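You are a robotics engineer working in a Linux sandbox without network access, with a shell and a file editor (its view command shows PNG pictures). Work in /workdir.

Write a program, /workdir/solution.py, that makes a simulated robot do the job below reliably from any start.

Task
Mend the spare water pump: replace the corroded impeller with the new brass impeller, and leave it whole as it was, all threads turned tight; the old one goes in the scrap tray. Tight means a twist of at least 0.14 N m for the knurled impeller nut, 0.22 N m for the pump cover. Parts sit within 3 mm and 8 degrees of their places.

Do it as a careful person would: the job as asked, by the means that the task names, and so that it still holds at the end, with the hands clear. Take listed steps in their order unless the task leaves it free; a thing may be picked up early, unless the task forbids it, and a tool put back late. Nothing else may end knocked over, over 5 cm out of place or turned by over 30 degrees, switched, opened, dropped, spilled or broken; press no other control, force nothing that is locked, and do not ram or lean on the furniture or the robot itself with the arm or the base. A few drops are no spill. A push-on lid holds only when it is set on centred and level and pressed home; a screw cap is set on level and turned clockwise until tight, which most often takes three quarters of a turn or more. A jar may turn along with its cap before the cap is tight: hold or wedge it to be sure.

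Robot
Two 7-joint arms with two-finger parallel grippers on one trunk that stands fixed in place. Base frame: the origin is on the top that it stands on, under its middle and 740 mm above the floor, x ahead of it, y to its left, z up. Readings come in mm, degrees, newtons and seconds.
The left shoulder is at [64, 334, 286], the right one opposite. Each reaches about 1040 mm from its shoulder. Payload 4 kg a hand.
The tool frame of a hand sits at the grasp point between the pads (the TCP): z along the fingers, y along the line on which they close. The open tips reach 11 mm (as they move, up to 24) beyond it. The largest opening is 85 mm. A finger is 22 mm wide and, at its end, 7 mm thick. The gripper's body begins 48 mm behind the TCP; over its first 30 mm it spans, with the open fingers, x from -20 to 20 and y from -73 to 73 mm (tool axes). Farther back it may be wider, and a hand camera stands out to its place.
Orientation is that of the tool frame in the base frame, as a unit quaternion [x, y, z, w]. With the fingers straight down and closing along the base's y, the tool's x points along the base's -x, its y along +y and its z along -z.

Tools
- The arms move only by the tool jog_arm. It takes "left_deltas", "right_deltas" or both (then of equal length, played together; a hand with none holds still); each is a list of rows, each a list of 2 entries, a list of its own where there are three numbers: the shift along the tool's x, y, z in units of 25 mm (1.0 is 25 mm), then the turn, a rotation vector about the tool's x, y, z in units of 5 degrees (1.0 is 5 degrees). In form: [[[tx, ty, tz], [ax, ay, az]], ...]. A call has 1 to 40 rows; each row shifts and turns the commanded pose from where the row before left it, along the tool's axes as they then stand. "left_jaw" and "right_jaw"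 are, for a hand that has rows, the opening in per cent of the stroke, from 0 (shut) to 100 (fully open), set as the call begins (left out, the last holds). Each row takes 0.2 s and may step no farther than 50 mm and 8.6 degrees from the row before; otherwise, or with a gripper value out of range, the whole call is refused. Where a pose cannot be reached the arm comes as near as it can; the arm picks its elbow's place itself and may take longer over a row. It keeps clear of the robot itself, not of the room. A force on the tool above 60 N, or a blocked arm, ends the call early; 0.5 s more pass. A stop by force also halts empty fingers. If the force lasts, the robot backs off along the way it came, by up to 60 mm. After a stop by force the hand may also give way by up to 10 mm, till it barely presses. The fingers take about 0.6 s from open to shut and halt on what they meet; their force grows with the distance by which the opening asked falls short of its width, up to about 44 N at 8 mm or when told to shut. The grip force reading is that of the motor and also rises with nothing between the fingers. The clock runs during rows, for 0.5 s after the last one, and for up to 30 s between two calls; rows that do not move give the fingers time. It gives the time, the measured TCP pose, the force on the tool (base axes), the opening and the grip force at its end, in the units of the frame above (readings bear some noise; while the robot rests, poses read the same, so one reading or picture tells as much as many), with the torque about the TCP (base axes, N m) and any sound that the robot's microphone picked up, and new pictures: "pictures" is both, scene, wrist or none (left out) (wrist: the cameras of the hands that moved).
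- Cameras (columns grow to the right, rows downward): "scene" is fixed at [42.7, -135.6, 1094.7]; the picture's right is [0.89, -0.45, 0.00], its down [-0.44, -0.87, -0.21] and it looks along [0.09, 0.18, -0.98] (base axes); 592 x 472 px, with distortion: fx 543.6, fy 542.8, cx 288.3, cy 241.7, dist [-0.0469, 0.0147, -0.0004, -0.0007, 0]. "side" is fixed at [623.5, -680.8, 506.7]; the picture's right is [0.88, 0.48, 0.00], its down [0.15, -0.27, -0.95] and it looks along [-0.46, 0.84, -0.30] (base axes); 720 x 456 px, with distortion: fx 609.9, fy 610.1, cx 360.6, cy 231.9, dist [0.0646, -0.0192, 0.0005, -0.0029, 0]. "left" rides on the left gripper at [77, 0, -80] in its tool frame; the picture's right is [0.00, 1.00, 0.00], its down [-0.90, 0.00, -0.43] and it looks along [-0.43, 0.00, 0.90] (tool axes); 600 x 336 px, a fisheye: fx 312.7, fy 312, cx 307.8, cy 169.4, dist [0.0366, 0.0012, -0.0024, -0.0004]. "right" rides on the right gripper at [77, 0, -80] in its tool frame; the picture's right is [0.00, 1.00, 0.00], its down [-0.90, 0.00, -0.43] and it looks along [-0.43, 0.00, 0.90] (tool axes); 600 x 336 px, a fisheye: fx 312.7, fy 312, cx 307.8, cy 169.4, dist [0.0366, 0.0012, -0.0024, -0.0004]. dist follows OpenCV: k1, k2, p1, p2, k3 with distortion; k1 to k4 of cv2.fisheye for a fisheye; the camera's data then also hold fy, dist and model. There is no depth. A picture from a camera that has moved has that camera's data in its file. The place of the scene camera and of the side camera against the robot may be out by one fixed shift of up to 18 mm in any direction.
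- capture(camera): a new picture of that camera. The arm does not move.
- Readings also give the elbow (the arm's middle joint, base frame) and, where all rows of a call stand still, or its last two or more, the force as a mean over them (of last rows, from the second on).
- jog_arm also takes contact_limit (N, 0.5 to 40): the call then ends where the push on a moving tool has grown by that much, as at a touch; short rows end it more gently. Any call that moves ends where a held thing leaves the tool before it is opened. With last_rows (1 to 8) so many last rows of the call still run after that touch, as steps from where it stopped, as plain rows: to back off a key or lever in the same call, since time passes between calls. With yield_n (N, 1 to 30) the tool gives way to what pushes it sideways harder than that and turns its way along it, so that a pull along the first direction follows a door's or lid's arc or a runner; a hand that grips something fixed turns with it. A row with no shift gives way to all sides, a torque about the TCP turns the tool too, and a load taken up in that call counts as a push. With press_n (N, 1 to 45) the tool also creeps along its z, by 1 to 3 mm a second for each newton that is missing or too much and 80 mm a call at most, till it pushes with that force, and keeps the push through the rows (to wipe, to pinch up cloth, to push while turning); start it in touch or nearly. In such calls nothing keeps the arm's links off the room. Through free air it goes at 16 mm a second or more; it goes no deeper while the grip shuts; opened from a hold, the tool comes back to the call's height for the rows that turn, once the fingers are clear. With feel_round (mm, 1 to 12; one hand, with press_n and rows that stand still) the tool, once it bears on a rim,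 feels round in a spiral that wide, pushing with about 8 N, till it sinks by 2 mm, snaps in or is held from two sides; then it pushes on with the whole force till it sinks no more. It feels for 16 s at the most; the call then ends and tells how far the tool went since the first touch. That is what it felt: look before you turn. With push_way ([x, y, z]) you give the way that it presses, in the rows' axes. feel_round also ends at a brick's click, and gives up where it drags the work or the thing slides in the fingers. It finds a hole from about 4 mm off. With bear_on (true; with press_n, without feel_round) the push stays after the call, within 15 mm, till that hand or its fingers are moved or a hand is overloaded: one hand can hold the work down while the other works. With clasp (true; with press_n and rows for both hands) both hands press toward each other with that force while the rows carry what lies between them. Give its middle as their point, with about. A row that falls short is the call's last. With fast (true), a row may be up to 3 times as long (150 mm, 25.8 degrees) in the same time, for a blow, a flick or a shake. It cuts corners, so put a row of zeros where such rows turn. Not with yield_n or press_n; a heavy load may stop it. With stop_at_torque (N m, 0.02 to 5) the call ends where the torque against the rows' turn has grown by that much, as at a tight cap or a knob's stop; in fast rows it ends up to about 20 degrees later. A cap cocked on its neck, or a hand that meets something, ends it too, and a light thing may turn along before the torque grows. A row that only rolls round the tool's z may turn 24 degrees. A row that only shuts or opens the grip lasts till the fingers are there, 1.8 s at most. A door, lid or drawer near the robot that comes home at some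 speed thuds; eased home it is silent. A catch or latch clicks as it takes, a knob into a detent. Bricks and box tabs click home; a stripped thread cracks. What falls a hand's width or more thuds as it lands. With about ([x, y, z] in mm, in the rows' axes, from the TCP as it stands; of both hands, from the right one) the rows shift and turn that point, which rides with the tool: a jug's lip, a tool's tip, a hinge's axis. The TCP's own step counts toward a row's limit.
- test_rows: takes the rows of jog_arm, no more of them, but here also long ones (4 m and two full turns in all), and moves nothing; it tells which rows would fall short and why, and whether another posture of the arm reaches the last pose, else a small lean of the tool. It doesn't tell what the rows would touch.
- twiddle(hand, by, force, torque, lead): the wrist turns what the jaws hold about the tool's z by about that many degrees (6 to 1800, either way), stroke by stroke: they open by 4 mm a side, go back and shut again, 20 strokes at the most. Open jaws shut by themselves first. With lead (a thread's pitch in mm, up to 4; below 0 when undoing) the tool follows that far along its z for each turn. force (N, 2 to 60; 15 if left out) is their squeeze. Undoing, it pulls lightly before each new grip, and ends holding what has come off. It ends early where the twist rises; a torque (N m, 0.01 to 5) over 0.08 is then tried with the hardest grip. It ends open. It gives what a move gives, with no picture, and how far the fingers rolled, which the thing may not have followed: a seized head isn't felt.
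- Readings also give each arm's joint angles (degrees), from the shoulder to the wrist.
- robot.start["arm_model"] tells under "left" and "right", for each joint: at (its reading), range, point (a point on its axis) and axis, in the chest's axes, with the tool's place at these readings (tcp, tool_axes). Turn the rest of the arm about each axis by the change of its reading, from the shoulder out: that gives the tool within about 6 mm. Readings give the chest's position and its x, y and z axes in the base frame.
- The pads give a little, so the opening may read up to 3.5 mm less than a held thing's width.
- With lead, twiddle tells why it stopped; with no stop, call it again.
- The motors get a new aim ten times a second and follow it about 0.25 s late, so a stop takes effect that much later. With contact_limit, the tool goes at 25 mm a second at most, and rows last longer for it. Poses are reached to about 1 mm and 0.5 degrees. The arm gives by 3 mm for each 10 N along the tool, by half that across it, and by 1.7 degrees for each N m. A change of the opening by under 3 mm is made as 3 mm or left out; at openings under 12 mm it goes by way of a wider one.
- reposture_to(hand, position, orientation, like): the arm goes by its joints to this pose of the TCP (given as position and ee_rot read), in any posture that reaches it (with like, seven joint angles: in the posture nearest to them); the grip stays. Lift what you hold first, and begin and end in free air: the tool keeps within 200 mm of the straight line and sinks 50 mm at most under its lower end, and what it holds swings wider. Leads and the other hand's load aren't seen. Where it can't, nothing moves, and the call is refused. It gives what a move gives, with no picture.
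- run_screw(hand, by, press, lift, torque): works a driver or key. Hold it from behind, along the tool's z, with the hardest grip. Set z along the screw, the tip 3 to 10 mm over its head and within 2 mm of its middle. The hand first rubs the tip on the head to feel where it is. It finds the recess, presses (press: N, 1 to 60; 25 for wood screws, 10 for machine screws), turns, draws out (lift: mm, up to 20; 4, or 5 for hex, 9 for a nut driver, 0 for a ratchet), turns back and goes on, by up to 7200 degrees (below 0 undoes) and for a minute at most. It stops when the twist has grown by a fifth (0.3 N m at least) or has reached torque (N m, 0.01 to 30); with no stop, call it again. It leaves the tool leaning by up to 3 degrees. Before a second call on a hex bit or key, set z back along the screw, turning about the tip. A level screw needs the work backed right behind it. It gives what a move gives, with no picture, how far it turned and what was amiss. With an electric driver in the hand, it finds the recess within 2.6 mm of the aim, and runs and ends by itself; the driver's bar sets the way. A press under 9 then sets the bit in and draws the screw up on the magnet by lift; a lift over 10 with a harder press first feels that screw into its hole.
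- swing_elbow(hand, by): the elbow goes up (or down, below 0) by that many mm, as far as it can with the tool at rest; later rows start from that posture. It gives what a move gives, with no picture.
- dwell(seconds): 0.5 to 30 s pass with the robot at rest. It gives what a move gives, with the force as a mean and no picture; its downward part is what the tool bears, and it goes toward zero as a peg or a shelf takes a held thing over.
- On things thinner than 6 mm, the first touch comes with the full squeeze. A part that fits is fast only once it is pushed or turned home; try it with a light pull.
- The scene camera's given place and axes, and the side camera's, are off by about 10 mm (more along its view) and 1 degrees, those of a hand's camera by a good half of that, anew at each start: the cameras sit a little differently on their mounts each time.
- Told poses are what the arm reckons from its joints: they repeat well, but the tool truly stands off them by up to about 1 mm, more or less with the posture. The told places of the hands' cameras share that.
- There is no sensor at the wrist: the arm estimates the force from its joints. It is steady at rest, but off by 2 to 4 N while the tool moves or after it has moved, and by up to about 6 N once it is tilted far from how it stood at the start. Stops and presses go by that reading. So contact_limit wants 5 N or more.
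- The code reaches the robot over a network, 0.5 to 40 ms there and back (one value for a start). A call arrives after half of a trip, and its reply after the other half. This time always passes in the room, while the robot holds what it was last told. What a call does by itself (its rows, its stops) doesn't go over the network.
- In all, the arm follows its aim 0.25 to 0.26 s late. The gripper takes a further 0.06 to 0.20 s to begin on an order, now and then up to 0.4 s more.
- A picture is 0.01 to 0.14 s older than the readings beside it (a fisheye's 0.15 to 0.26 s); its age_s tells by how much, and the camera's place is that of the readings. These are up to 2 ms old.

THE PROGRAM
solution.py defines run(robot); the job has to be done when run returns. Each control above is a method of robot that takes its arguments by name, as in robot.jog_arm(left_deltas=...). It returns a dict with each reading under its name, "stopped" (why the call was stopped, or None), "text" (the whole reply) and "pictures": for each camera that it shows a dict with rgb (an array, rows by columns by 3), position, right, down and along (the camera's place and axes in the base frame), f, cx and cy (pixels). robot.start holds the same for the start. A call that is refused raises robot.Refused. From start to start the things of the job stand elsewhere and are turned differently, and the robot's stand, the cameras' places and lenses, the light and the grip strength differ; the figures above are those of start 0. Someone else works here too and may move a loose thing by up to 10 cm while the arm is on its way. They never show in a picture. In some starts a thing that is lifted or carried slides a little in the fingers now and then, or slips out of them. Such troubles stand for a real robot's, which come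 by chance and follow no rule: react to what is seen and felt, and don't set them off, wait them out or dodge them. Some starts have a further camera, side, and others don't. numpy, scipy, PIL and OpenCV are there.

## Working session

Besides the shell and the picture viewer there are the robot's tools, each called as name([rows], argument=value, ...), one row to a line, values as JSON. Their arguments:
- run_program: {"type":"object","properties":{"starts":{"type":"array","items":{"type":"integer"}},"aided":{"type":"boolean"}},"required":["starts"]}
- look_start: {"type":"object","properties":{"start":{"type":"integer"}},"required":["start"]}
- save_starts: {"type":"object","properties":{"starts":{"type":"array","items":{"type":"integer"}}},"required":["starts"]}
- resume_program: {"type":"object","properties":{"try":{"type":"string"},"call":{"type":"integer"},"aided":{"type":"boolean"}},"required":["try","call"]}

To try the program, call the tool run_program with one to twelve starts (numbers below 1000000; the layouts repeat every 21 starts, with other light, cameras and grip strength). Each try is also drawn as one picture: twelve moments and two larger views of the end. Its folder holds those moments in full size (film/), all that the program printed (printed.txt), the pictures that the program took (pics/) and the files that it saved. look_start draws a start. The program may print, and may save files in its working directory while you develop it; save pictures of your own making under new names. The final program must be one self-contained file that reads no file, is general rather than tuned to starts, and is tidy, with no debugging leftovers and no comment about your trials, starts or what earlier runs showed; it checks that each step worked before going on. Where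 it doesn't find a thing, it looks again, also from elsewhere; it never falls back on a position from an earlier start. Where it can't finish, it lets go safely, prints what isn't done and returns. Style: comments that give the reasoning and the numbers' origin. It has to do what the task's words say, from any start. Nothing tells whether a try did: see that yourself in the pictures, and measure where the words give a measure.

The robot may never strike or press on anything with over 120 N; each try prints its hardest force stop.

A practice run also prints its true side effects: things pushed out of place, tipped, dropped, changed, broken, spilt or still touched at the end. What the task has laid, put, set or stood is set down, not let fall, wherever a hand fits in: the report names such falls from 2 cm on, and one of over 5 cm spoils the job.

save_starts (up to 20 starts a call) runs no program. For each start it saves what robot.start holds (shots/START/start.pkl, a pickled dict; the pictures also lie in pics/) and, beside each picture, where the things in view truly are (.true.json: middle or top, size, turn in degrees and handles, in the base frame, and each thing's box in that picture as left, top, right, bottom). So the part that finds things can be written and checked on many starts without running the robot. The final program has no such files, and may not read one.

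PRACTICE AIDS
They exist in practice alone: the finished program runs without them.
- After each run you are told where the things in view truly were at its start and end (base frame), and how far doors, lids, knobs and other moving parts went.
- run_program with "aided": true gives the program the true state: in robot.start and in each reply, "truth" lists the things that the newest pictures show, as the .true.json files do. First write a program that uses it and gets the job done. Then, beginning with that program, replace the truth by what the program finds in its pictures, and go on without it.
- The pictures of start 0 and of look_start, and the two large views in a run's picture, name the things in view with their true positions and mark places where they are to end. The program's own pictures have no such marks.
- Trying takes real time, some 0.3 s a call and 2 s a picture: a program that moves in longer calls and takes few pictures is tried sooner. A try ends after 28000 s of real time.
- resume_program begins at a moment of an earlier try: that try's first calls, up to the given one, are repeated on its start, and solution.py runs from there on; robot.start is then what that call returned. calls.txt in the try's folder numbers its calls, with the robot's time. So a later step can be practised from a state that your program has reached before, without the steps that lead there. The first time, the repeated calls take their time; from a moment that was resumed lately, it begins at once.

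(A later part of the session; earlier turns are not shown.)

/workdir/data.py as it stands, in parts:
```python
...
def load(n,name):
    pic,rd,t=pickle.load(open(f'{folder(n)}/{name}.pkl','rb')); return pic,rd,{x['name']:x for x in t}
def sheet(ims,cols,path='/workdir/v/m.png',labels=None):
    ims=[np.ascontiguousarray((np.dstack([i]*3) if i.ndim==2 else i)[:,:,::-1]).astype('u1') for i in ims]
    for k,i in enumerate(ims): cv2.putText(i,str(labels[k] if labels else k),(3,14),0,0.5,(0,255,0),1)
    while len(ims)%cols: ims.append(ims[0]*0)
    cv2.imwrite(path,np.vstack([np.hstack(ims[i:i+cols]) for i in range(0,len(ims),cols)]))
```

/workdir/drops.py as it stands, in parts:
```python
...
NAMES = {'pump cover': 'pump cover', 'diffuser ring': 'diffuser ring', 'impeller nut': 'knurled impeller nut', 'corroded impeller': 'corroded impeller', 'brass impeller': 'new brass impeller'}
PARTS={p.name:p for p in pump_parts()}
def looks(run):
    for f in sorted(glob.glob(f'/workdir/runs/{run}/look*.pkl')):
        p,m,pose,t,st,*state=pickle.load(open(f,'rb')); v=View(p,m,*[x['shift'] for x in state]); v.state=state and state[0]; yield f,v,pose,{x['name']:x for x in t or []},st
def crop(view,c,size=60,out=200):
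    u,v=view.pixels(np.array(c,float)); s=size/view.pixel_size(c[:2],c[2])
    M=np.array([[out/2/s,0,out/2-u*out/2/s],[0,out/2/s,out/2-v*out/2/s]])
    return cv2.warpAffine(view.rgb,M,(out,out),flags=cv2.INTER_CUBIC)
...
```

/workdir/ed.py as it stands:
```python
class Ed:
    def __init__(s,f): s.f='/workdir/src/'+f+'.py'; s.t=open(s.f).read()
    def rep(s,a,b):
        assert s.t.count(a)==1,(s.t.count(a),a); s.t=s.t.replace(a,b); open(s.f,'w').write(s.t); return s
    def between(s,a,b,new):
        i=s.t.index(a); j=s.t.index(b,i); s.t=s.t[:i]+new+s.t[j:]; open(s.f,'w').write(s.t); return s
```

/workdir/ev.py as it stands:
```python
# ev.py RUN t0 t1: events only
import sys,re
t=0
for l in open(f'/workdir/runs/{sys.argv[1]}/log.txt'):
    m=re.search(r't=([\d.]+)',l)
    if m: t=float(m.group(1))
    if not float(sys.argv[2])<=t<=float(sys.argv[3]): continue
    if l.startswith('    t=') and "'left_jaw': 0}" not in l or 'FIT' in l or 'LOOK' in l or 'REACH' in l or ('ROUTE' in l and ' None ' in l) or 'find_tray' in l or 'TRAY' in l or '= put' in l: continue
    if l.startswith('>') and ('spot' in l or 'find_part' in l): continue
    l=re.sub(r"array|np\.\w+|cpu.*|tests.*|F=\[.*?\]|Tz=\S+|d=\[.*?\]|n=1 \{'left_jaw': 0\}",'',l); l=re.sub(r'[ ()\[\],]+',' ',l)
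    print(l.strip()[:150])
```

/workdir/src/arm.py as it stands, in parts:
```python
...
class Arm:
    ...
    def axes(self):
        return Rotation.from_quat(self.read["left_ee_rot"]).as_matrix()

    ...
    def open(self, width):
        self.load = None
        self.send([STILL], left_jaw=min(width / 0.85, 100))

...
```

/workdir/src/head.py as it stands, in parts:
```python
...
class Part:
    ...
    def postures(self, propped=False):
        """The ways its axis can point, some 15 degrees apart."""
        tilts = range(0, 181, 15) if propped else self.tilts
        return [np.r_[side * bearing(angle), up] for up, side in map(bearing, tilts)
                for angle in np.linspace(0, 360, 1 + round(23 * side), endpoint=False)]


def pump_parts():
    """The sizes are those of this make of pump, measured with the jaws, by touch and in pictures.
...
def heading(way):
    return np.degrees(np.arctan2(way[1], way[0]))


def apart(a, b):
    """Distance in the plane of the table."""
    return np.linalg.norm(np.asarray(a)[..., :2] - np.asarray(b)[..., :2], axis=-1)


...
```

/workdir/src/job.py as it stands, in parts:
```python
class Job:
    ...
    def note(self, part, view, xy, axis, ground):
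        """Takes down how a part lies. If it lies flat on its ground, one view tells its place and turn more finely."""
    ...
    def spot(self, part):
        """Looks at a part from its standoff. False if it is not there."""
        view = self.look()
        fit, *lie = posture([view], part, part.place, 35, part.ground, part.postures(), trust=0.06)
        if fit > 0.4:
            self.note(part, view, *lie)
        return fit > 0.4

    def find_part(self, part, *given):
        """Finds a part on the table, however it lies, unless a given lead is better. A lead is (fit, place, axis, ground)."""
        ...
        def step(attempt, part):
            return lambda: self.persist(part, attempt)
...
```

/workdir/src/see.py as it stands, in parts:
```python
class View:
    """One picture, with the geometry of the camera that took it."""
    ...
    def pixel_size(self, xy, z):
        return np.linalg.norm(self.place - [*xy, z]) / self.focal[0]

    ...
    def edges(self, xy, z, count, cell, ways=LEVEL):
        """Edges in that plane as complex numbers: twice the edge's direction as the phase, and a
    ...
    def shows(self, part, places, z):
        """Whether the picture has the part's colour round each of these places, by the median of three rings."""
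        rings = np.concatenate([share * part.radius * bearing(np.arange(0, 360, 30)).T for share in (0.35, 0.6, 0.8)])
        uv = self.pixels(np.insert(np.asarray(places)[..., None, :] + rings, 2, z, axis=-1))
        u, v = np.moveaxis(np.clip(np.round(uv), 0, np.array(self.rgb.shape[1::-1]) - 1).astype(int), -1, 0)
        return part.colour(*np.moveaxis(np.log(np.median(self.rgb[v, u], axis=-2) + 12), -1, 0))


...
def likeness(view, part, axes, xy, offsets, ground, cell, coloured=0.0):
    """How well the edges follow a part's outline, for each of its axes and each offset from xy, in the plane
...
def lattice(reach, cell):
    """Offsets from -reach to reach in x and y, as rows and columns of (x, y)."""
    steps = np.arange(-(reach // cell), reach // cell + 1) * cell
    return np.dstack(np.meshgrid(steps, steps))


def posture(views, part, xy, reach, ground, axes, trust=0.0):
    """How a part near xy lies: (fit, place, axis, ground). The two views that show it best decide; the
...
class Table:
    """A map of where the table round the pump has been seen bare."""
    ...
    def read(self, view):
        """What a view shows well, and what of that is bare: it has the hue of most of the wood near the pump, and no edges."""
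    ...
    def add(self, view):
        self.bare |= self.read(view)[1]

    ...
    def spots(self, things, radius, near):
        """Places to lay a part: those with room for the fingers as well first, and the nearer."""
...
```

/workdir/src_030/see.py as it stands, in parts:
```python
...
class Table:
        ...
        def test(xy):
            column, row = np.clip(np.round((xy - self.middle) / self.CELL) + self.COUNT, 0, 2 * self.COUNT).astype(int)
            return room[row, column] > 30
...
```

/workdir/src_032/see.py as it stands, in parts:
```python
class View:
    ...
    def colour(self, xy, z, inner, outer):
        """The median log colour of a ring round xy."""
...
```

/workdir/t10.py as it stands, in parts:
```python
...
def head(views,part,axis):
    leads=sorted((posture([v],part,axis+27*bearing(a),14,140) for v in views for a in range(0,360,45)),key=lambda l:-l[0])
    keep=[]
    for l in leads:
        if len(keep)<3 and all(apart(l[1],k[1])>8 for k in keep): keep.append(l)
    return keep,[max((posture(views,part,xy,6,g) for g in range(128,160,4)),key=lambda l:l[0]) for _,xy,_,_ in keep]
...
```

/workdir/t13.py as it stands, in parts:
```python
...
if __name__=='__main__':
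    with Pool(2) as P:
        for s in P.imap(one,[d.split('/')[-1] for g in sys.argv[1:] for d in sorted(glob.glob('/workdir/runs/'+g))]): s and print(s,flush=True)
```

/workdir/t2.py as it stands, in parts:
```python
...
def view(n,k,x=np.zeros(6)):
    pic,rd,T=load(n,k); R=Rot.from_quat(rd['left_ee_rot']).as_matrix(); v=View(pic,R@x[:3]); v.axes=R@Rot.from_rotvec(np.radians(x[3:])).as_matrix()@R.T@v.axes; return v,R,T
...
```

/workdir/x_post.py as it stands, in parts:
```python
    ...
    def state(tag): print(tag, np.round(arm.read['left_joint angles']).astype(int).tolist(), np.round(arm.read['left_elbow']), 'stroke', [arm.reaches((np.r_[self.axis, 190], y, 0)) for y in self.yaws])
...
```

```bash
cd /workdir && python3 - <<'E'
import pickle,numpy as np
o=pickle.load(open('/tmp/spots.pkl','rb'))
print(len(o))
for n in sorted({x[2] for x in o}):
    good=[x for x in o if x[2]==n and x[6]<9]
    print(n,'there',len(good),'fits',np.round(np.percentile([x[3] for x in good],[0,2,10,50]),2),'no colour',sum(not x[4] for x in good),'twin',sum(x[5] for x in good))
    for x in good:
        if not x[4] or x[3]<0.45 or x[5] or (abs(x[8]-x[9])>15 and not (n=='impeller nut' and abs(x[8]-x[9])>165)): print('    G',x[0][:3],x[0][9:],x[1],'%.2f'%x[3],x[4],x[5],'err %.0f'%x[6],x[8],x[9])
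    bad=[x for x in o if x[2]==n and x[6]>=9]
    for x in bad:
        if x[3]>0.3: print('    B',x[0][:3],x[0][9:],x[1],'%.2f'%x[3],x[4],x[5],'err %.0f %.0f'%(x[6],x[7]),x[8],x[9])
    print('   bad total',len(bad))
E
```

```text
585
brass impeller there 144 fits [0.4  0.42 0.59 0.77] no colour 0 twin 0
    G 035 108 036 0.54 True False err 7 128 27
    G 035 108 037 0.61 True False err 5 128 27
    G 035 108 038 0.55 True False err 7 128 27
    G 035 108 039 0.50 True False err 6 128 27
    G 035 108 040 0.60 True False err 6 128 27
    G 035 108 041 0.60 True False err 6 128 27
    G 035 108 042 0.61 True False err 7 128 27
    G 039 217 034 0.41 True False err 2 0 0
    G 042 247 041 0.41 True False err 1 90 90
    G 042 247 049 0.42 True False err 1 90 90
    G 042 248 048 0.40 True False err 4 90 90
    B 035 108 053 0.45 False False err 28 8 90 24
    B 035 108 104 0.41 False False err 334 334 180 24
    B 035 108 105 0.32 False False err 334 330 128 24
    B 035 108 106 0.39 False False err 342 338 128 24
    B 035 108 107 0.41 False False err 341 337 128 24
    B 035 108 108 0.40 False False err 338 341 128 24
    B 039 216 116 0.48 True False err 29 3 128 37
    B 039 216 117 0.48 True False err 16 30 128 37
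    B 039 216 118 0.36 True False err 27 16 128 37
    B 039 216 129 0.40 True False err 276 305 90 37
    B 039 216 130 0.51 False False err 303 303 180 37
    B 039 216 149 0.38 False False err 366 347 90 37
    B 039 216 160 0.36 False False err 325 303 128 37
    B 039 216 180 0.31 True False err 284 302 128 37
    B 039 216 228 0.31 True False err 385 354 90 37
    B 039 217 041 0.49 True False err 144 147 128 0
    B 039 217 042 0.55 True False err 138 139 0 0
    B 039 217 043 0.38 True False err 141 137 128 0
    B 039 217 047 0.47 True False err 148 144 128 0
    B 039 217 048 0.46 True False err 147 150 128 0
    B 039 217 052 0.55 True False err 146 145 0 0
    B 039 217 053 0.75 True False err 152 151 0 0
    B 039 217 054 0.77 True False err 152 152 0 0
    B 041 238 060 0.44 False True err 212 244 0 83
    B 041 241 053 0.39 False True err 188 220 0 93
    B 041 241 113 0.32 False False err 405 383 128 93
    B 041 243 053 0.43 False False err 199 227 90 0
    B 041 243 054 0.34 False False err 221 225 90 0
    B 041 243 066 0.47 True False err 272 245 128 0
    B 041 243 067 0.48 True False err 266 271 180 0
    B 041 243 068 0.32 False False err 240 259 180 0
    B 041 243 069 0.47 True False err 253 246 180 0
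    B 042 248 067 0.45 False True err 211 227 0 90
    B 042 248 078 0.37 True False err 391 373 128 90
    B 042 248 088 0.56 True False err 384 376 180 90
    B 042 248 089 0.36 False False err 375 384 0 90
    B 042 249 119 0.55 False True err 102 101 0 90
    B 042 249 120 0.61 False True err 102 102 0 90
   bad total 61
corroded impeller there 63 fits [0.41 0.46 0.56 0.83] no colour 1 twin 0
    G 039 216 056 0.49 True False err 6 128 23
    G 039 216 057 0.59 True False err 4 128 23
    G 039 216 068 0.50 True False err 3 128 22
    G 039 216 069 0.54 True False err 4 128 22
    G 039 216 080 0.52 True False err 5 128 22
    G 039 216 081 0.56 True False err 3 128 22
    G 039 218 051 0.41 True False err 1 128 129
    G 041 239 038 0.45 True False err 3 90 90
    G 042 249 032 0.71 False False err 0 0 0
   bad total 1
diffuser ring there 97 fits [0.38 0.61 0.69 0.8 ] no colour 1 twin 0
    G 035 105 036 0.38 False False err 2 0 0
    B 035 110 074 0.34 True False err 243 221 120 0
    B 035 110 130 0.34 True False err 295 331 120 0
    B 039 217 056 0.47 False False err 18 4 180 180
    B 039 217 057 0.54 False False err 18 18 180 180
   bad total 8
impeller nut there 96 fits [0.35 0.42 0.77 0.88] no colour 3 twin 0
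    G 035 109 027 0.35 False False err 2 0 180
    G 042 250 046 0.42 False False err 6 180 180
    G 042 250 048 0.39 False False err 2 90 90
    B 035 109 036 0.40 False False err 81 65 90 180
    B 039 222 028 0.31 False False err 88 84 90 0
    B 040 227 053 0.64 True False err 1170 1177 90 90
    B 040 229 032 0.52 True False err 9 10 90 90
    B 042 248 030 0.49 True False err 35 2 90 90
    B 042 248 105 0.34 True False err 35 1 90 90
   bad total 8
pump cover there 100 fits [0.43 0.51 0.74 0.82] no colour 0 twin 0
    G 039 213 048 0.43 True False err 7 126 124
   bad total 7
```

```bash
cd /workdir && cat show.py; python3 ev.py 039_start217 400 1200 | head -50; python3 show.py 039_start217 34 42 53 56
```

```text
# show.py RUN look look ... : pictures with the believed outline of the part in hand of that step
from drops import *
L={int(f[-7:-4]):(f,v,pose,t,st) for f,v,pose,t,st in looks(sys.argv[1])}
ims=[];lab=[]
for n in map(int,sys.argv[2:]):
    f,v,pose,t,st=L[n]; im=v.rgb.copy()
    name=st and st[-1].partition(':')[2]
    if name:
        p=PARTS[name]; vars(p).update(v.state['parts'][name])
        if p.place is not None:
            mid=np.r_[p.place,p.ground+p.height(p.axis)]; s=v.place-mid; s/=np.linalg.norm(s)
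            for u in v.pixels(outline(p,p.axis,s)[0]+mid): cv2.circle(im,(int(u[0]),int(u[1])),1,(255,0,255),-1)
    ims.append(im); lab.append(f"{n} {st[-1] if st else ''} lean{pose[2]}")
sheet(ims,2 if len(ims)<5 else 3,labels=lab)
PART None 134.8 58.2 g4 tilt 0 yaw -14 False true 135. 59. 16. 145.0 0
PART None 134.8 58.2 g4 tilt 0 yaw -14 False true 135. 59. 16. 145.0 0
> scrap:corroded impeller t=413
>> pick:corroded impeller t=419
ROUTE 134.8 58.2 slant 0 0 22.3 4 134.8 58.2 90.5 -14.224285125732422 0
PART True 135.6 58.4 g4 tilt 0 yaw -11 False true 135. 59. 16. 145.0 0
t=428.4 p= 134.9 57.8 40.1 yaw=-11 lean=0 w=22.4 g=34.7
ROUTE 132.2 57.8 slant 0 0 22.3 5 132.2 57.8 90.5 -11.146980285644531 0
PART True 132.3 57.5 g4 tilt 0 yaw -13 False true 132. 58. 16. 146.0 0
= scrap False
> scrap:corroded impeller t=441
= scrap True
> refit:brass impeller t=448
>> pick:brass impeller t=448
ROUTE 238.9 93. slant 0 0 22.3 4 238.9 93. 86.5 -89.55827140808105 0
PART True 238.9 94.4 g0 tilt 0 yaw 2 False true 238. 95. 12. 68.0 0
t=457.8 p= 238.7 94.1 35.3 yaw=-88 lean=0 w=22.4 g=33.9
>> seat:brass impeller t=458
!! seat Slip ' dropped brass impeller '
!! refit Slip ' dropped brass impeller '
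> recover:brass impeller t=465
PART None 175.1 -69.2 g0 tilt 0 yaw 2 True true 239. 95. 12. 68.0 0
> refit:brass impeller t=468
>> take_out:brass impeller t=468
t=475.0 p= 149.8 -129.8 163.6 yaw=-88 lean=0 w=10.4 g=34.0
!! take_out Slip 'the fingers missed the brass impeller'
!! refit Slip 'the fingers missed the brass impeller'
> recover:brass impeller t=476
PART None 150.1 -129.8 g0 tilt 0 yaw 2 True true 239. 95. 12. 68.0 0
> refit:brass impeller t=480
>> take_out:brass impeller t=480
t=486.4 p= 149.8 -130.2 163.4 yaw=-88 lean=0 w=10.4 g=34.8
!! take_out Slip 'the fingers missed the brass impeller'
!! refit Slip 'the fingers missed the brass impeller'
> recover:brass impeller t=487
PART None 163. -30.3 g7 tilt 0 yaw 65 False true 239. 95. 12. 68.0 0 WRONG
PART None 163. -30.3 g7 tilt 0 yaw 65 False true 239. 95. 12. 68.0 0 WRONG
> refit:brass impeller t=536
>> pick:brass impeller t=536
ROUTE 163. -30.3 slant -20 -20 22.3 4 172.8 -9.3 92.8 64.99142456054688 20
PART True 168.9 -25.6 g7 tilt 128 yaw 89 False true 239. 95. 12. 68.0 0 WRONG
ROUTE 168.9 -25.6 slant 108 108 52 4 169.2 -10.5 90.5 88.73684210526316 20
PART True 162.9 -19.1 g7 tilt 0 yaw 62 False true 239. 95. 12. 68.0 0 WRONG
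ROUTE 162.9 -19.1 slant -20 -20 22.3 4 156.3 3.1 92.8 106.64877319335938 20
PART False 162.9 -19.1 g7 tilt 0 yaw 62 False true 239. 95. 12. 68.0 0
PART None 163. -26.8 g0 tilt 0 yaw 62 False true 239. 95. 12. 68.0 0 WRONG
ROUTE 163. -26.8 slant -20 -20 22.3 4 173.7 -6.2 85.8 62.39384078979492 20
PART True 159.4 -32.7 g0 tilt 128 yaw 89 False true 239. 95. 12. 68.0 0 WRONG
ROUTE 159.4 -32.7 slant 108 108 52 4 159.8 -17.5 83.5 88.73684210526316 20
PART True 158.3 -29.1 g0 tilt 128 yaw 95 False true 239. 95. 12. 68.0 0 WRONG
```

View /workdir/v/m.png

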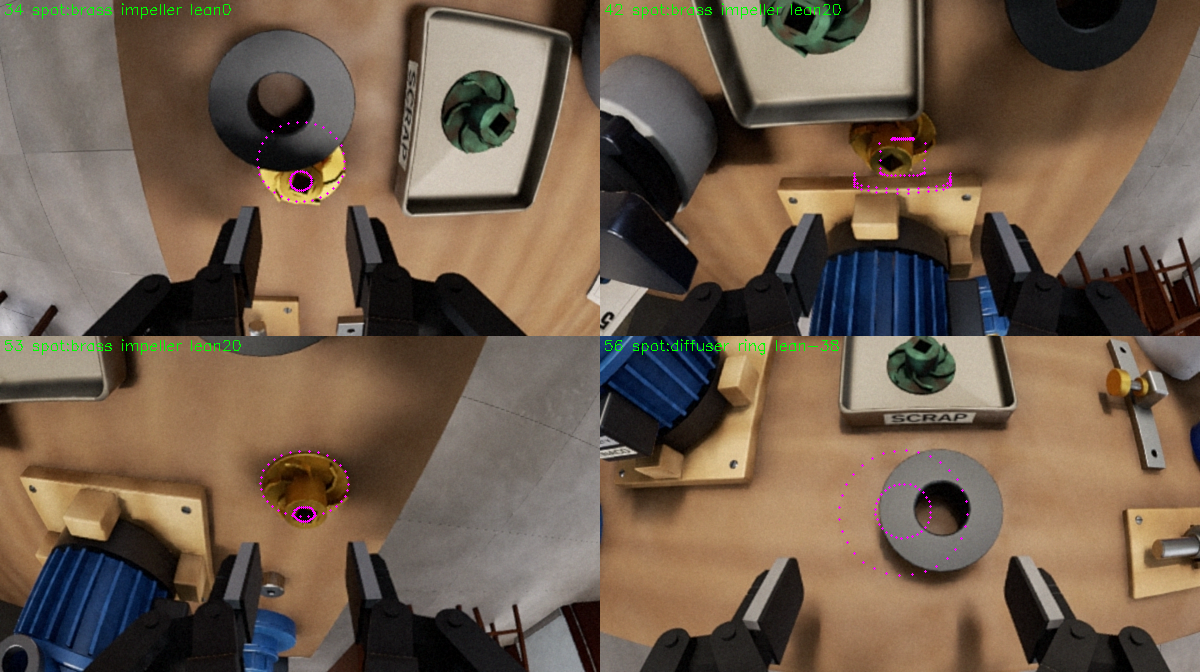

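```bash
cd /workdir && python3 - <<'E'
from ed import Ed
j=Ed('job')
j.rep('''        fit, *lie = posture([view], part, part.place, 35, part.ground, part.postures(), trust=0.06)
        if fit > 0.4:
            self.note(part, view, *lie)
        return fit > 0.4
''','''        fit, xy, axis, ground = posture([view], part, part.place, 35, part.ground, part.postures(), trust=0.06)
        twins = [other for other in self.parts if other.body == part.body and other is not part]
        seen = fit > 0.37 and not any(view.shows(twin, xy, ground + twin.top / 2) for twin in twins)
        if seen:
            self.note(part, view, xy, axis, ground)
        return seen
''')
E
export OMP_NUM_THREADS=1 OPENBLAS_NUM_THREADS=1; sed -i 's/with Pool(2)/with Pool(1)/' t13.py; timeout 570 python3 t13.py '042_start24[4789]' 2>&1 | cut -c1-150
```

```text
start244 023 impeller nut true [164.0, -143.0, 146.0] t90 -> [197. 244.] err 388 tilt 0 g0 m 0.65/0.00 views 2/2 cpu 9
start244 035 brass impell true [149.0, -148.0, 156.0] t79 -> [-77. -31.] err 255 tilt 128 g0 m 0.44/0.00 views 2/2 cpu 10
start244 044 brass impell true [215.0, 42.0, 12.0] t180 -> [215.  41.] err 1 tilt 180 g0 m 0.94/0.00 views 2/2 cpu 8
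start247 020 diffuser rin true [-13.0, -70.0, 24.0] t144 -> [-11. -76.] err 7 tilt 180 g0 m 0.76/0.00 views 2/2 cpu 9
start247 035 brass impell true [15.0, -179.0, 152.0] t93 -> [ -47. -195.] err 64 tilt 90 g14 m 0.36/0.00 views 6/6 cpu 36
start247 042 brass impell true [263.0, -299.0, 24.0] t90 -> [ 212. -215.] err 98 tilt 90 g4 m 0.44/0.00 views 7/7 cpu 40
start248 023 impeller nut true [165.0, -143.0, 146.0] t90 -> [  92. -107.] err 81 tilt 0 g7 m 0.48/0.00 views 7/7 cpu 34
start248 041 brass impell true [171.0, -130.0, 152.0] t93 -> [ 176. -194.] err 64 tilt 90 g0 m 0.58/0.00 views 7/7 cpu 42
start248 049 brass impell true [289.0, -88.0, 24.0] t90 -> [ 177. -195.] err 155 tilt 90 g0 m 0.56/0.00 views 8/8 cpu 54
start248 109 impeller nut true [299.0, -192.0, 10.0] t90 -> [ 300. -190.] err 2 tilt 0 g0 m 0.58/0.00 views 7/7 cpu 35
start249 022 impeller nut true [-123.0, -233.0, 10.0] t90 -> [-125. -233.] err 3 tilt 0 g0 m 0.52/0.00 views 6/6 cpu 28
start249 040 brass impell true [24.0, -221.0, 152.0] t93 -> [ 198. -214.] err 174 tilt 90 g4 m 0.35/0.00 views 6/6 cpu 33
start249 049 brass impell true [37.0, -212.0, 152.0] t93 -> [ -51. -201.] err 89 tilt 90 g7 m 0.31/0.00 views 6/6 cpu 35
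start249 056 brass impell true [260.0, -301.0, 24.0] t90 -> [ 211. -219.] err 95 tilt 90 g4 m 0.45/0.00 views 7/7 cpu 37
```

```bash
cd /workdir && cat > t33.py <<'E'
from drops import *
ims=[];lab=[]
p=PARTS['brass impeller']
for run,rng in (('042_start247',range(41,48)),('042_start248',range(48,55)),('042_start249',range(55,62))):
    for f,v,pose,t,st in looks(run):
        if int(f[-7:-4]) in rng:
            x=v.state['truth'][NAMES[p.name]]; c=np.array(x['centre'],float)
            im=crop(v,c,45,170)
            fit,xy,axis,g=posture([v],p,c[:2],8,0,[a for a in p.postures() if abs(a[2])<0.01])
            ims.append(im); lab.append(f"{f[-6:-4]} {fit:.2f} {heading(axis):.0f}/{x['yaw']:.0f} {v.shows(p,xy,12)}")
sheet(ims,7,labels=lab)
E
export OMP_NUM_THREADS=1; python3 t33.py
```

```text
(no output)
```

View /workdir/v/m.png

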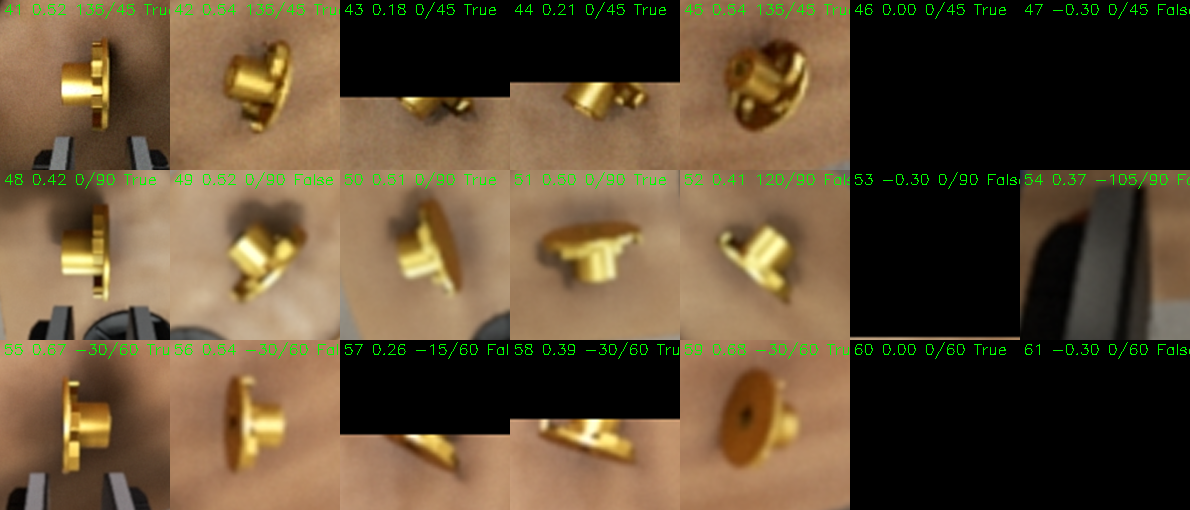

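```bash
cd /workdir && cat > t34.py <<'E'
# collect find_part cases -> /tmp/cases/NNN.pkl
from drops import *
import os
os.makedirs('/tmp/cases',exist_ok=True); n=0
for run in [d.split('/')[-1] for g in ('03[789]_*','04[012]_*') for d in sorted(glob.glob('/workdir/runs/'+g))]:
    L=list(looks(run)); table=None; i=0; seen=set()
    while i<len(L):
        f,v,pose,t,st=L[i]; S=v.state
        if not S or S['axis'] is None: i+=1; continue
        if table is None:
            table=Table(S['axis'],[(0,0),(64,-334)])
            for _,w,*_ in L[1:i]: table.add(View(w.picture,pickle.load(open(f,'rb'))[1]))
        if st and st[-1].startswith('find_part'):
            k=i
            while k<len(L) and L[k][4]==st and str(L[k][1].state['misses'])==str(S['misses']): k+=1
            name=st[-1].split(':')[1]; x=L[k-1][1].state['truth'].get(NAMES[name]); key=(name,tuple(x['centre']))
            fresh=any(NAMES[name] in l[3] for l in L[i:k])
            before=[l[1] for l in L if not l[4]][:6]
            if key not in seen and len(st)>1 and (fresh or x['centre'][2]>100) and len(before)>2:
                seen.add(key); n+=1
                pack=lambda w:(w.picture,w.place,w.axes)
                pickle.dump((f"{run[:3]} {run[9:]} {f[-7:-4]}",name,x,S,table.bare.copy(),[pack(w) for w in before],[pack(l[1]) for l in L[i:k]]),open(f'/tmp/cases/{n:03d}.pkl','wb'))
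            for l in L[i:k]: table.add(l[1])
            i=k; continue
        table.add(v); i+=1
print(n)
E
cat > t35.py <<'E'
# t35.py OUT [patch.py] [filter]: replay of find_part on the collected cases
import sys,glob,pickle,time
src=''.join(open(f'/workdir/src/{n}.py').read() for n in ('head','see','arm','job'))
exec(src)
if len(sys.argv)>2 and sys.argv[2]!='-': exec(open(sys.argv[2]).read())
cv2.setNumThreads(1)
class Fake(Job):
    def __init__(s): pass
    def leave(s,*a): pass
    def tour(s,g):
        for v in s.views: s.used+=1; s.table.add(v); yield v
_max=max
def max(*a,**k):
    r=_max(*a,**k)
    if 'default' in k: M[:]=[_max([k['key'](x) for x in FOUND() if test(apart(x[1],TRUE))],default=0) for test in (lambda d:d<15,lambda d:d>30)]
    return r
FOUND=lambda: sys._getframe(3 if sys.version_info<(3,12) else 2).f_locals['found']
def unpack(w):
    v=View(w[0]); v.place,v.axes=w[1:]; return v
out=open(sys.argv[1],'w')
for f in sorted(glob.glob('/tmp/cases/*.pkl')):
    tag,name,x,S,bare,before,views=pickle.load(open(f,'rb'))
    if len(sys.argv)>3 and not eval(sys.argv[3]): continue
    J=Fake(); J.parts=J.cover,J.diffuser,J.nut,J.old,J.new=pump_parts(); J.axis,J.tray,J.misses=S['axis'],S['tray'],[]
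    J.table=Table(S['axis'],[(0,0),(64,-334)]); J.table.bare=bare
    for p in J.parts: vars(p).update(S['parts'][p.name])
    p=next(p for p in J.parts if p.name==name); J.before=list(map(unpack,before)); J.views=list(map(unpack,views)); J.used=0; t0=time.process_time(); TRUE=x['centre']; M=[0,0]
    try: J.find_part(p); r=f"err {apart(p.place,TRUE):3.0f} tilt {np.degrees(np.arccos(p.axis[2])):3.0f} g{p.ground}"
    except Trouble: r='NONE'
    print(f"{f[-7:-4]} {tag} {name[:10]} z{TRUE[2]:.0f} t{x['tilt']} -> {r} m {M[0]:.2f}/{M[1]:.2f} v{J.used}/{len(views)} cpu {time.process_time()-t0:.0f}",file=out,flush=True)
E
export OMP_NUM_THREADS=1 OPENBLAS_NUM_THREADS=1; python3 --version; time python3 t34.py
```

```text
Python 3.13.15
120
real	0m57.413s
user	0m53.204s
sys	0m4.044s
```

```bash
cd /workdir && cat > t36.py <<'E'
# spot looks: edge fit and colour cover at the best edge fit near the truth, and best false one
from drops import *
out=[]
for d in sorted(d for g in sys.argv[1:] for d in glob.glob('/workdir/runs/'+g)):
    run=d.split('/')[-1]
    for f in sorted(glob.glob(d+'/look*.pkl')):
        p,m,pose,t,st,*state=pickle.load(open(f,'rb'))
        if not st or not st[-1].startswith('spot') or not state: continue
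        S=state[0]; v=View(p,m,S['shift']); name=st[-1].split(':')[1]
        part=PARTS[name]; vars(part).update(S['parts'][name]); x=S['truth'].get(NAMES[name]); fresh=any(y['name']==NAMES[name] for y in t or [])
        cell=max(part.radius/22,v.pixel_size(part.place,part.ground)); off=lattice(35,cell).reshape(-1,2); axes=np.array(part.postures())
        e=likeness(v,part,axes,part.place,off,part.ground,cell); c=1-(e-likeness(v,part,axes,part.place,off,part.ground,cell,1.0))
        pen=0.06*np.add.outer(axes@part.axis<0.9,apart(off,(0,0))/35)
        keep=np.argsort(-(e-pen-0.3*(1-c)).ravel())[:3000]; a,o=np.unravel_index(keep,e.shape)
        out.append((run,f[-7:-4],name,fresh,x,(e-pen)[a,o],c[a,o],apart(part.place+off[o],x['centre']),np.degrees(np.arccos(axes[a,2]))))
pickle.dump(out,open('/tmp/spots2.pkl','wb'))
E
export OMP_NUM_THREADS=1 OPENBLAS_NUM_THREADS=1; time python3 t36.py '03[5789]_*' '04[012]_*'; python3 - <<'E'
import pickle,numpy as np
o=pickle.load(open('/tmp/spots2.pkl','rb'))
for n in sorted({x[2] for x in o}):
    T=[];F=[]
    for run,k,name,fresh,x,e,c,err,tilt in o:
        if name!=n: continue
        i=np.argmax(e-0.3*(1-c))
        if err[i]<6: T.append((e[i],c[i]))
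        elif err.min()>40 and not fresh: F.append((e[i],c[i],run[9:],k))
    T=np.array(T); print(n,len(T),'edge',np.round(np.percentile(T[:,0],[0,2,10,50]),2),'cover',np.round(np.percentile(T[:,1],[0,1,3,10,25,50]),2))
    print('   false',[(round(float(a),2),round(float(b),2)) for a,b,*_ in F if a>0.37])
E
```

```text
brass impeller 137 edge [0.39 0.42 0.62 0.79] cover [0.66 0.76 0.86 0.96 1.   1.  ]
   false [(0.49, 0.99), (0.51, 0.96), (0.38, 0.89), (0.47, 0.98), (0.46, 0.94), (0.55, 0.83), (0.75, 1.0), (0.77, 1.0)]
corroded impeller 60 edge [0.45 0.48 0.59 0.83] cover [0.46 0.54 0.64 0.73 0.77 0.82]
   false []
diffuser ring 97 edge [0.61 0.62 0.7  0.8 ] cover [0.64 0.66 0.69 0.81 0.91 0.98]
   false []
impeller nut 96 edge [0.54 0.58 0.8  0.88] cover [0.3  0.44 0.55 0.79 0.95 1.  ]
   false [(0.39, 0.55), (0.64, 1.0)]
pump cover 100 edge [0.43 0.51 0.73 0.82] cover [0.58 0.74 0.76 0.78 0.89 0.96]
   false []
real	5m54.560s
user	5m43.625s
sys	0m5.810s
```

```bash
cd /workdir && mkdir -p /tmp/A && cp -r src /tmp/A/ && python3 - <<'E'
from ed import Ed
s=Ed('see')
s.rep('''def likeness(view, part, axes, xy, offsets, ground, cell, coloured=0.0):
    """How well the edges follow a part's outline, for each of its axes and each offset from xy, in the plane
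    that faces the camera there. What the outline lacks of the share `coloured` in the part's colour is taken off."""''',
'''def likeness(view, part, axes, xy, offsets, ground, cell, strict=1.0):
    """How well the edges follow a part's outline, for each of its axes and each offset from xy, in the plane
    that faces the camera there. The share of the outline that lacks the part's colour is taken off, times `strict`."""''')
s.rep('''        lack = np.maximum(coloured - colour[at] @ length / length.sum(), 0) if coloured else 0
        fits.append(-(edges[at] @ (way.conj() ** 2 / length)).real / length.sum() - lack)''',
'''        lack = np.maximum(part.coloured - colour[at] @ length / length.sum(), 0)
        fits.append(-(edges[at] @ (way.conj() ** 2 / length)).real / length.sum() - strict * lack)''')
s.between('''    """How a part near xy lies''','''    fits -= trust''','''    """How a part near xy lies: (fit, place, axis, ground). The two views that show it best decide. Glare can take
    its colour away, so that counts less. Up to `trust` is taken off for each of place and axis, as they differ from what is believed."""
    cell = max(part.radius / 22, min(view.pixel_size(xy, ground) for view in views))
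    offsets = lattice(reach, cell)
    fits = np.sort([likeness(view, part, axes, xy, offsets, ground, cell, strict=0.4) for view in views], axis=0)[-2:].mean(axis=0)
''')
s.rep("ground, cell, part.coloured) for ground","ground, cell) for ground")
s.rep("part.seat + rise, cell, part.coloured)","part.seat + rise, cell)")
s.rep("lattice(42, cell).reshape(-1, 2)","lattice(42, cell)").rep("lattice(5, 1).reshape(-1, 2)","lattice(5, 1)")
s.rep('''    """Offsets from -reach to reach in x and y, as rows and columns of (x, y)."""''','''    """Offsets (x, y) from -reach to reach."""''')
s.rep("    return np.dstack(np.meshgrid(steps, steps))\n","    return np.dstack(np.meshgrid(steps, steps)).reshape(-1, 2)\n")
E
export OMP_NUM_THREADS=1 OPENBLAS_NUM_THREADS=1; sed "s|/workdir/src|/tmp/A/src|" t35.py > t35a.py; nohup sh -c "python3 t35.py /tmp/B.out; python3 t35a.py /tmp/A.out" > /tmp/t35.err 2>&1 &
sleep 240; cat /tmp/t35.err /tmp/B.out
```

```text
001 038 201 020 pump cover z29 t180 -> err   2 tilt 180 g0 m 0.83/0.00 v3/3 cpu 4
002 038 201 042 pump cover z33 t126 -> err   2 tilt 126 g0 m 0.71/-0.03 v2/2 cpu 3
003 038 201 046 pump cover z29 t0 -> err   1 tilt   0 g0 m 0.72/-0.02 v2/2 cpu 2
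004 038 204 029 impeller n z7 t0 -> err   1 tilt   0 g0 m 0.89/0.37 v2/2 cpu 10
005 038 209 030 pump cover z29 t0 -> err   0 tilt   0 g0 m 0.90/0.00 v2/2 cpu 2
006 039 212 026 brass impe z12 t0 -> err   2 tilt   0 g0 m 0.90/0.27 v2/2 cpu 12
007 039 213 030 brass impe z12 t0 -> err   1 tilt   0 g0 m 0.94/0.00 v2/2 cpu 12
008 039 213 038 brass impe z12 t0 -> err   1 tilt   0 g0 m 0.85/0.33 v2/2 cpu 8
009 039 213 044 pump cover z30 t178 -> err   0 tilt 180 g0 m 0.85/0.00 v2/2 cpu 4
010 039 214 030 brass impe z16 t129 -> err   2 tilt 128 g0 m 0.38/0.21 v7/7 cpu 42
011 039 214 104 brass impe z12 t0 -> err   1 tilt   0 g0 m 0.78/0.45 v4/4 cpu 28
012 039 215 018 pump cover z29 t0 -> err   1 tilt   0 g0 m 0.80/0.00 v2/2 cpu 3
013 039 216 045 corroded i z25 t23 -> err   1 tilt  15 g4 m 0.53/0.19 v7/7 cpu 19
014 039 216 058 corroded i z24 t22 -> err   2 tilt  15 g4 m 0.58/0.00 v6/6 cpu 15
015 039 216 070 corroded i z24 t22 -> err   1 tilt  15 g4 m 0.58/0.00 v6/6 cpu 15
016 039 216 082 corroded i z16 t0 -> err   2 tilt   0 g4 m 0.67/0.00 v3/6 cpu 6
```

```bash
sleep 570; wc -l /tmp/B.out
```

```text
43 /tmp/B.out
```

```bash
sleep 570; wc -l /tmp/B.out
```

```text
64 /tmp/B.out
```

```bash
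sleep 570; wc -l /tmp/B.out; cd /workdir; awk '{ if (length($0)>120) n++ } END {print n}' src/head.py src/see.py src/arm.py src/job.py
```

```text
79 /tmp/B.out
31
```

```bash
cd /workdir && mkdir -p src2 && cat > src2/head.py <<'E'
"""Mends the spare water pump: the corroded impeller comes out and the brass one goes in.

The pump comes apart from the top: screw cover, diffuser ring, knurled nut, impeller. The left arm
does all the work and lays the parts on bare table; the right arm is folded out of its way. Parts
are found by their outlines in the left hand's camera, which is first calibrated on the cover.
A part that slips or is moved is looked for, taken as it lies, and stood upright again.

Lengths are in mm and angles in degrees, in the base frame, whose z = 0 is the table top. A pose of
the hand is (place of the TCP, yaw, lean): yaw is the bearing of its camera side, counted on past
a full turn, and lean tips its body toward that side. A fit tells how well the edges in a picture
follow an outline: it is 1 if they do all along it, and about 0 by chance.

The sizes of the pump, its parts and the tray were measured with the jaws, by touch and in pictures.
"""
from contextlib import suppress
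from dataclasses import dataclass, field
from itertools import groupby, islice, product
from operator import itemgetter
from typing import Callable

import cv2
import numpy as np
from scipy import ndimage
from scipy.optimize import least_squares
from scipy.spatial.transform import Rotation

PUMP_RADIUS = 53
HEAD = 120          # what is higher than this lies in or on the pump's head, whose floor is at 128 and rim at 152
BOARD_TOP = 14      # the pump stands on a square board
BOARD_CORNER = 102  # from its middle
TRAY_SIZE = 118, 98
TRAY_CORNER = 77    # from its middle
TRAY_INSIDE = 55    # a part whose middle is nearer than this to the tray's lies in it
TRAY_RIM, TRAY_FLOOR = 22, 4

HIGH = 240          # TCP height at which the fingers clear the closed pump (198) by 18
LOW = 125           # the same over the table: the cover (58) and a part hanging under the TCP (49)
SURVEY = 330        # from here the camera takes in some 400 to each side, at about 1.3 mm a pixel
LEAN = 38           # any more, and the camera would touch the table
TOPPLE = 71         # let go at up to this tilt, a part falls on its foot: its weight lies a third of the way up
TRIES = 12          # for each step; standing a part up again takes up to four

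STILL = [[0, 0, 0], [0, 0, 0]]
LEVEL, UP = np.eye(3)[:2], np.eye(3)[2]
FIRST = itemgetter(0)


class Trouble(Exception):
    """The step cannot be done."""


class Slip(Trouble):
    """The part is not in the fingers."""


class Blocked(Trouble):
    """The arm did not get where it was sent."""


def wrap(angle, period=360.0):
    return (angle + period / 2) % period - period / 2


def bearing(angle):
    return np.array([np.cos(np.radians(angle)), np.sin(np.radians(angle))])


def heading(way):
    return np.degrees(np.arctan2(way[1], way[0]))


def apart(a, b):
    """Distance in the plane of the table."""
    return np.linalg.norm(np.asarray(a)[..., :2] - np.asarray(b)[..., :2], axis=-1)


# ------------------------------------------------------------------------------------------------------- the parts

@dataclass(eq=False)
class Part:
    """A part of the pump: how it is made, and how it is believed to lie. Heights are over its foot."""
    name: str
    body: tuple               # a disc and a hub on it: radius and height of the one, radius and top of the other
    edges: list               # round edges seen from above, as (radius, height); the first lies in the top face
    under: list               # the same from below
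    colour: Callable          # tests the logs of its red, green and blue (white is 5.6)
    grip: float               # height of the TCP when it is held by its hub
    width: float              # across the flats of the hub
    rim: tuple                # the other place to hold it: height, distance from its axis, width
    seat: float               # height of its foot over the table when it is home in the pump
    coloured: float = 0.9     # the share of its outline that passes the colour test
    turns: float = 0.0        # of its thread, from the start to tight
    pitch: float = 0.0
    tight: float = 0.0        # N m, from the task
    square: float = 0.0       # side of the square hole, if it has one
    vanes: bool = False       # they thicken its disc, so that it can stand on edge

    in_pump: bool = True
    loose: bool = False       # off its thread
    fell: bool = False        # it was not set down where it lies
    place: np.ndarray = None  # of its middle, outside the pump
    ground: float = 0.0       # height of what it lies on there
    axis: np.ndarray = field(default_factory=UP.copy)  # from its foot to its top
    yaw: float = 0.0          # a yaw of the hand at which the pads meet flats; on its side, that of its axis
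    seat_yaw: float = 0.0     # the same, as it has to sit in the pump

    @property
    def radius(self):
        return self.body[0]

    @property
    def top(self):
        return self.body[3]

    @property
    def tilts(self):
        """How its axis can be tilted on flat ground: on its foot, on the edges of disc and hub, on its head."""
        disc, rim, hub, top = self.body
        return [0, 90 + np.degrees(np.arctan2(disc - hub, top - rim)), 180] + [90] * self.vanes

    @property
    def tilted(self):
        return abs(self.axis[2]) < 0.99

    @property
    def propped(self):
        """It leans on something, or lies in the pump's head."""
        return self.ground > HEAD or np.abs(bearing(self.tilts)[0] - self.axis[2]).min() > 0.01

    @property
    def standoff(self):
        """From so far back along the fingers, they are clear of it however it lies, and it is in full view."""
        return self.radius + 25

    def height(self, axis):
        """How high its middle is over the ground when its axis points that way."""
        disc, rim, hub, top = self.body
        return max(radius * np.hypot(*axis[:2]) + (top / 2 - height) * axis[2]
                   for radius, height in ((disc, 0), (disc, rim), (hub, top)))

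    def postures(self, propped=False):
        """The ways its axis can point, some 15 degrees apart."""
        tilts = range(0, 181, 15) if propped else self.tilts
        return [np.r_[side * bearing(angle), up] for up, side in map(bearing, tilts)
                for angle in np.linspace(0, 360, 1 + round(23 * side), endpoint=False)]


# A difference of two logs is a ratio of colours, so these tests hold in bright and dim light alike.
# Their bounds leave room for a camera's colour cast.
def is_blue(r, g, b):
    return b > r + 0.05  # however pale under glare


def is_grey(r, g, b):
    return (abs(r - b) < 0.35) & (abs(g - r + 0.05) < 0.17)


def is_black(r, g, b):
    return is_grey(r, g, b) & (g < 4.7)


def is_steel(r, g, b):
    return is_grey(r, g, b) & (g > 3.6)


def is_verdigris(r, g, b):
    return (g > r + 0.05) & (g > b) & (g < 5.3)


def is_brass(r, g, b):
    return (r > g - 0.08) & (g > b + 0.4) | (g > 5.3)  # yellower than wood, or white with glare


def pump_parts():
    """Each grip leaves the fingertips 2 or 3 over whatever lies under the gripped step."""
    impeller = dict(body=(26, 6, 12, 24), edges=[(5.7, 24), (26, 2)], under=[(26, 0), (5.7, 0)],
                    grip=35.5, width=22.3, rim=(3, 0, 52), seat=128, square=11, vanes=True)
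    return (
        Part("pump cover", body=(47.5, 20, 20, 58), edges=[(8.5, 58), (20, 57), (47.5, 20)],
             under=[(47.5, 0), (22, 17)], colour=is_blue, grip=49, width=54.7, rim=(4, 45.5, 4), seat=140,
             turns=2, pitch=2.2, tight=0.22),
        Part("diffuser ring", body=(35, 6, 21, 30), edges=[(15, 30), (21, 30), (35, 2)],
             under=[(35, 0), (15, 0)], colour=is_black, grip=36, width=41.9, rim=(3, 0, 70), seat=140),
        Part("impeller nut", body=(11, 0, 11, 14), edges=[(11, 14), (3, 14)],
             under=[(11, 0), (3, 0)], colour=is_steel, grip=26.5, width=20.5, rim=(7, 0, 20.5), seat=152,
             coloured=0.6, turns=6.5, pitch=1.0, tight=0.14),
        Part("corroded impeller", colour=is_verdigris, **impeller),
        Part("brass impeller", colour=is_brass, in_pump=False, **impeller))


# ---------------------------------------------------------------------------------------------------------- seeing

E
sleep 400; cat /tmp/B.out | wc -l
```

```text
93
```

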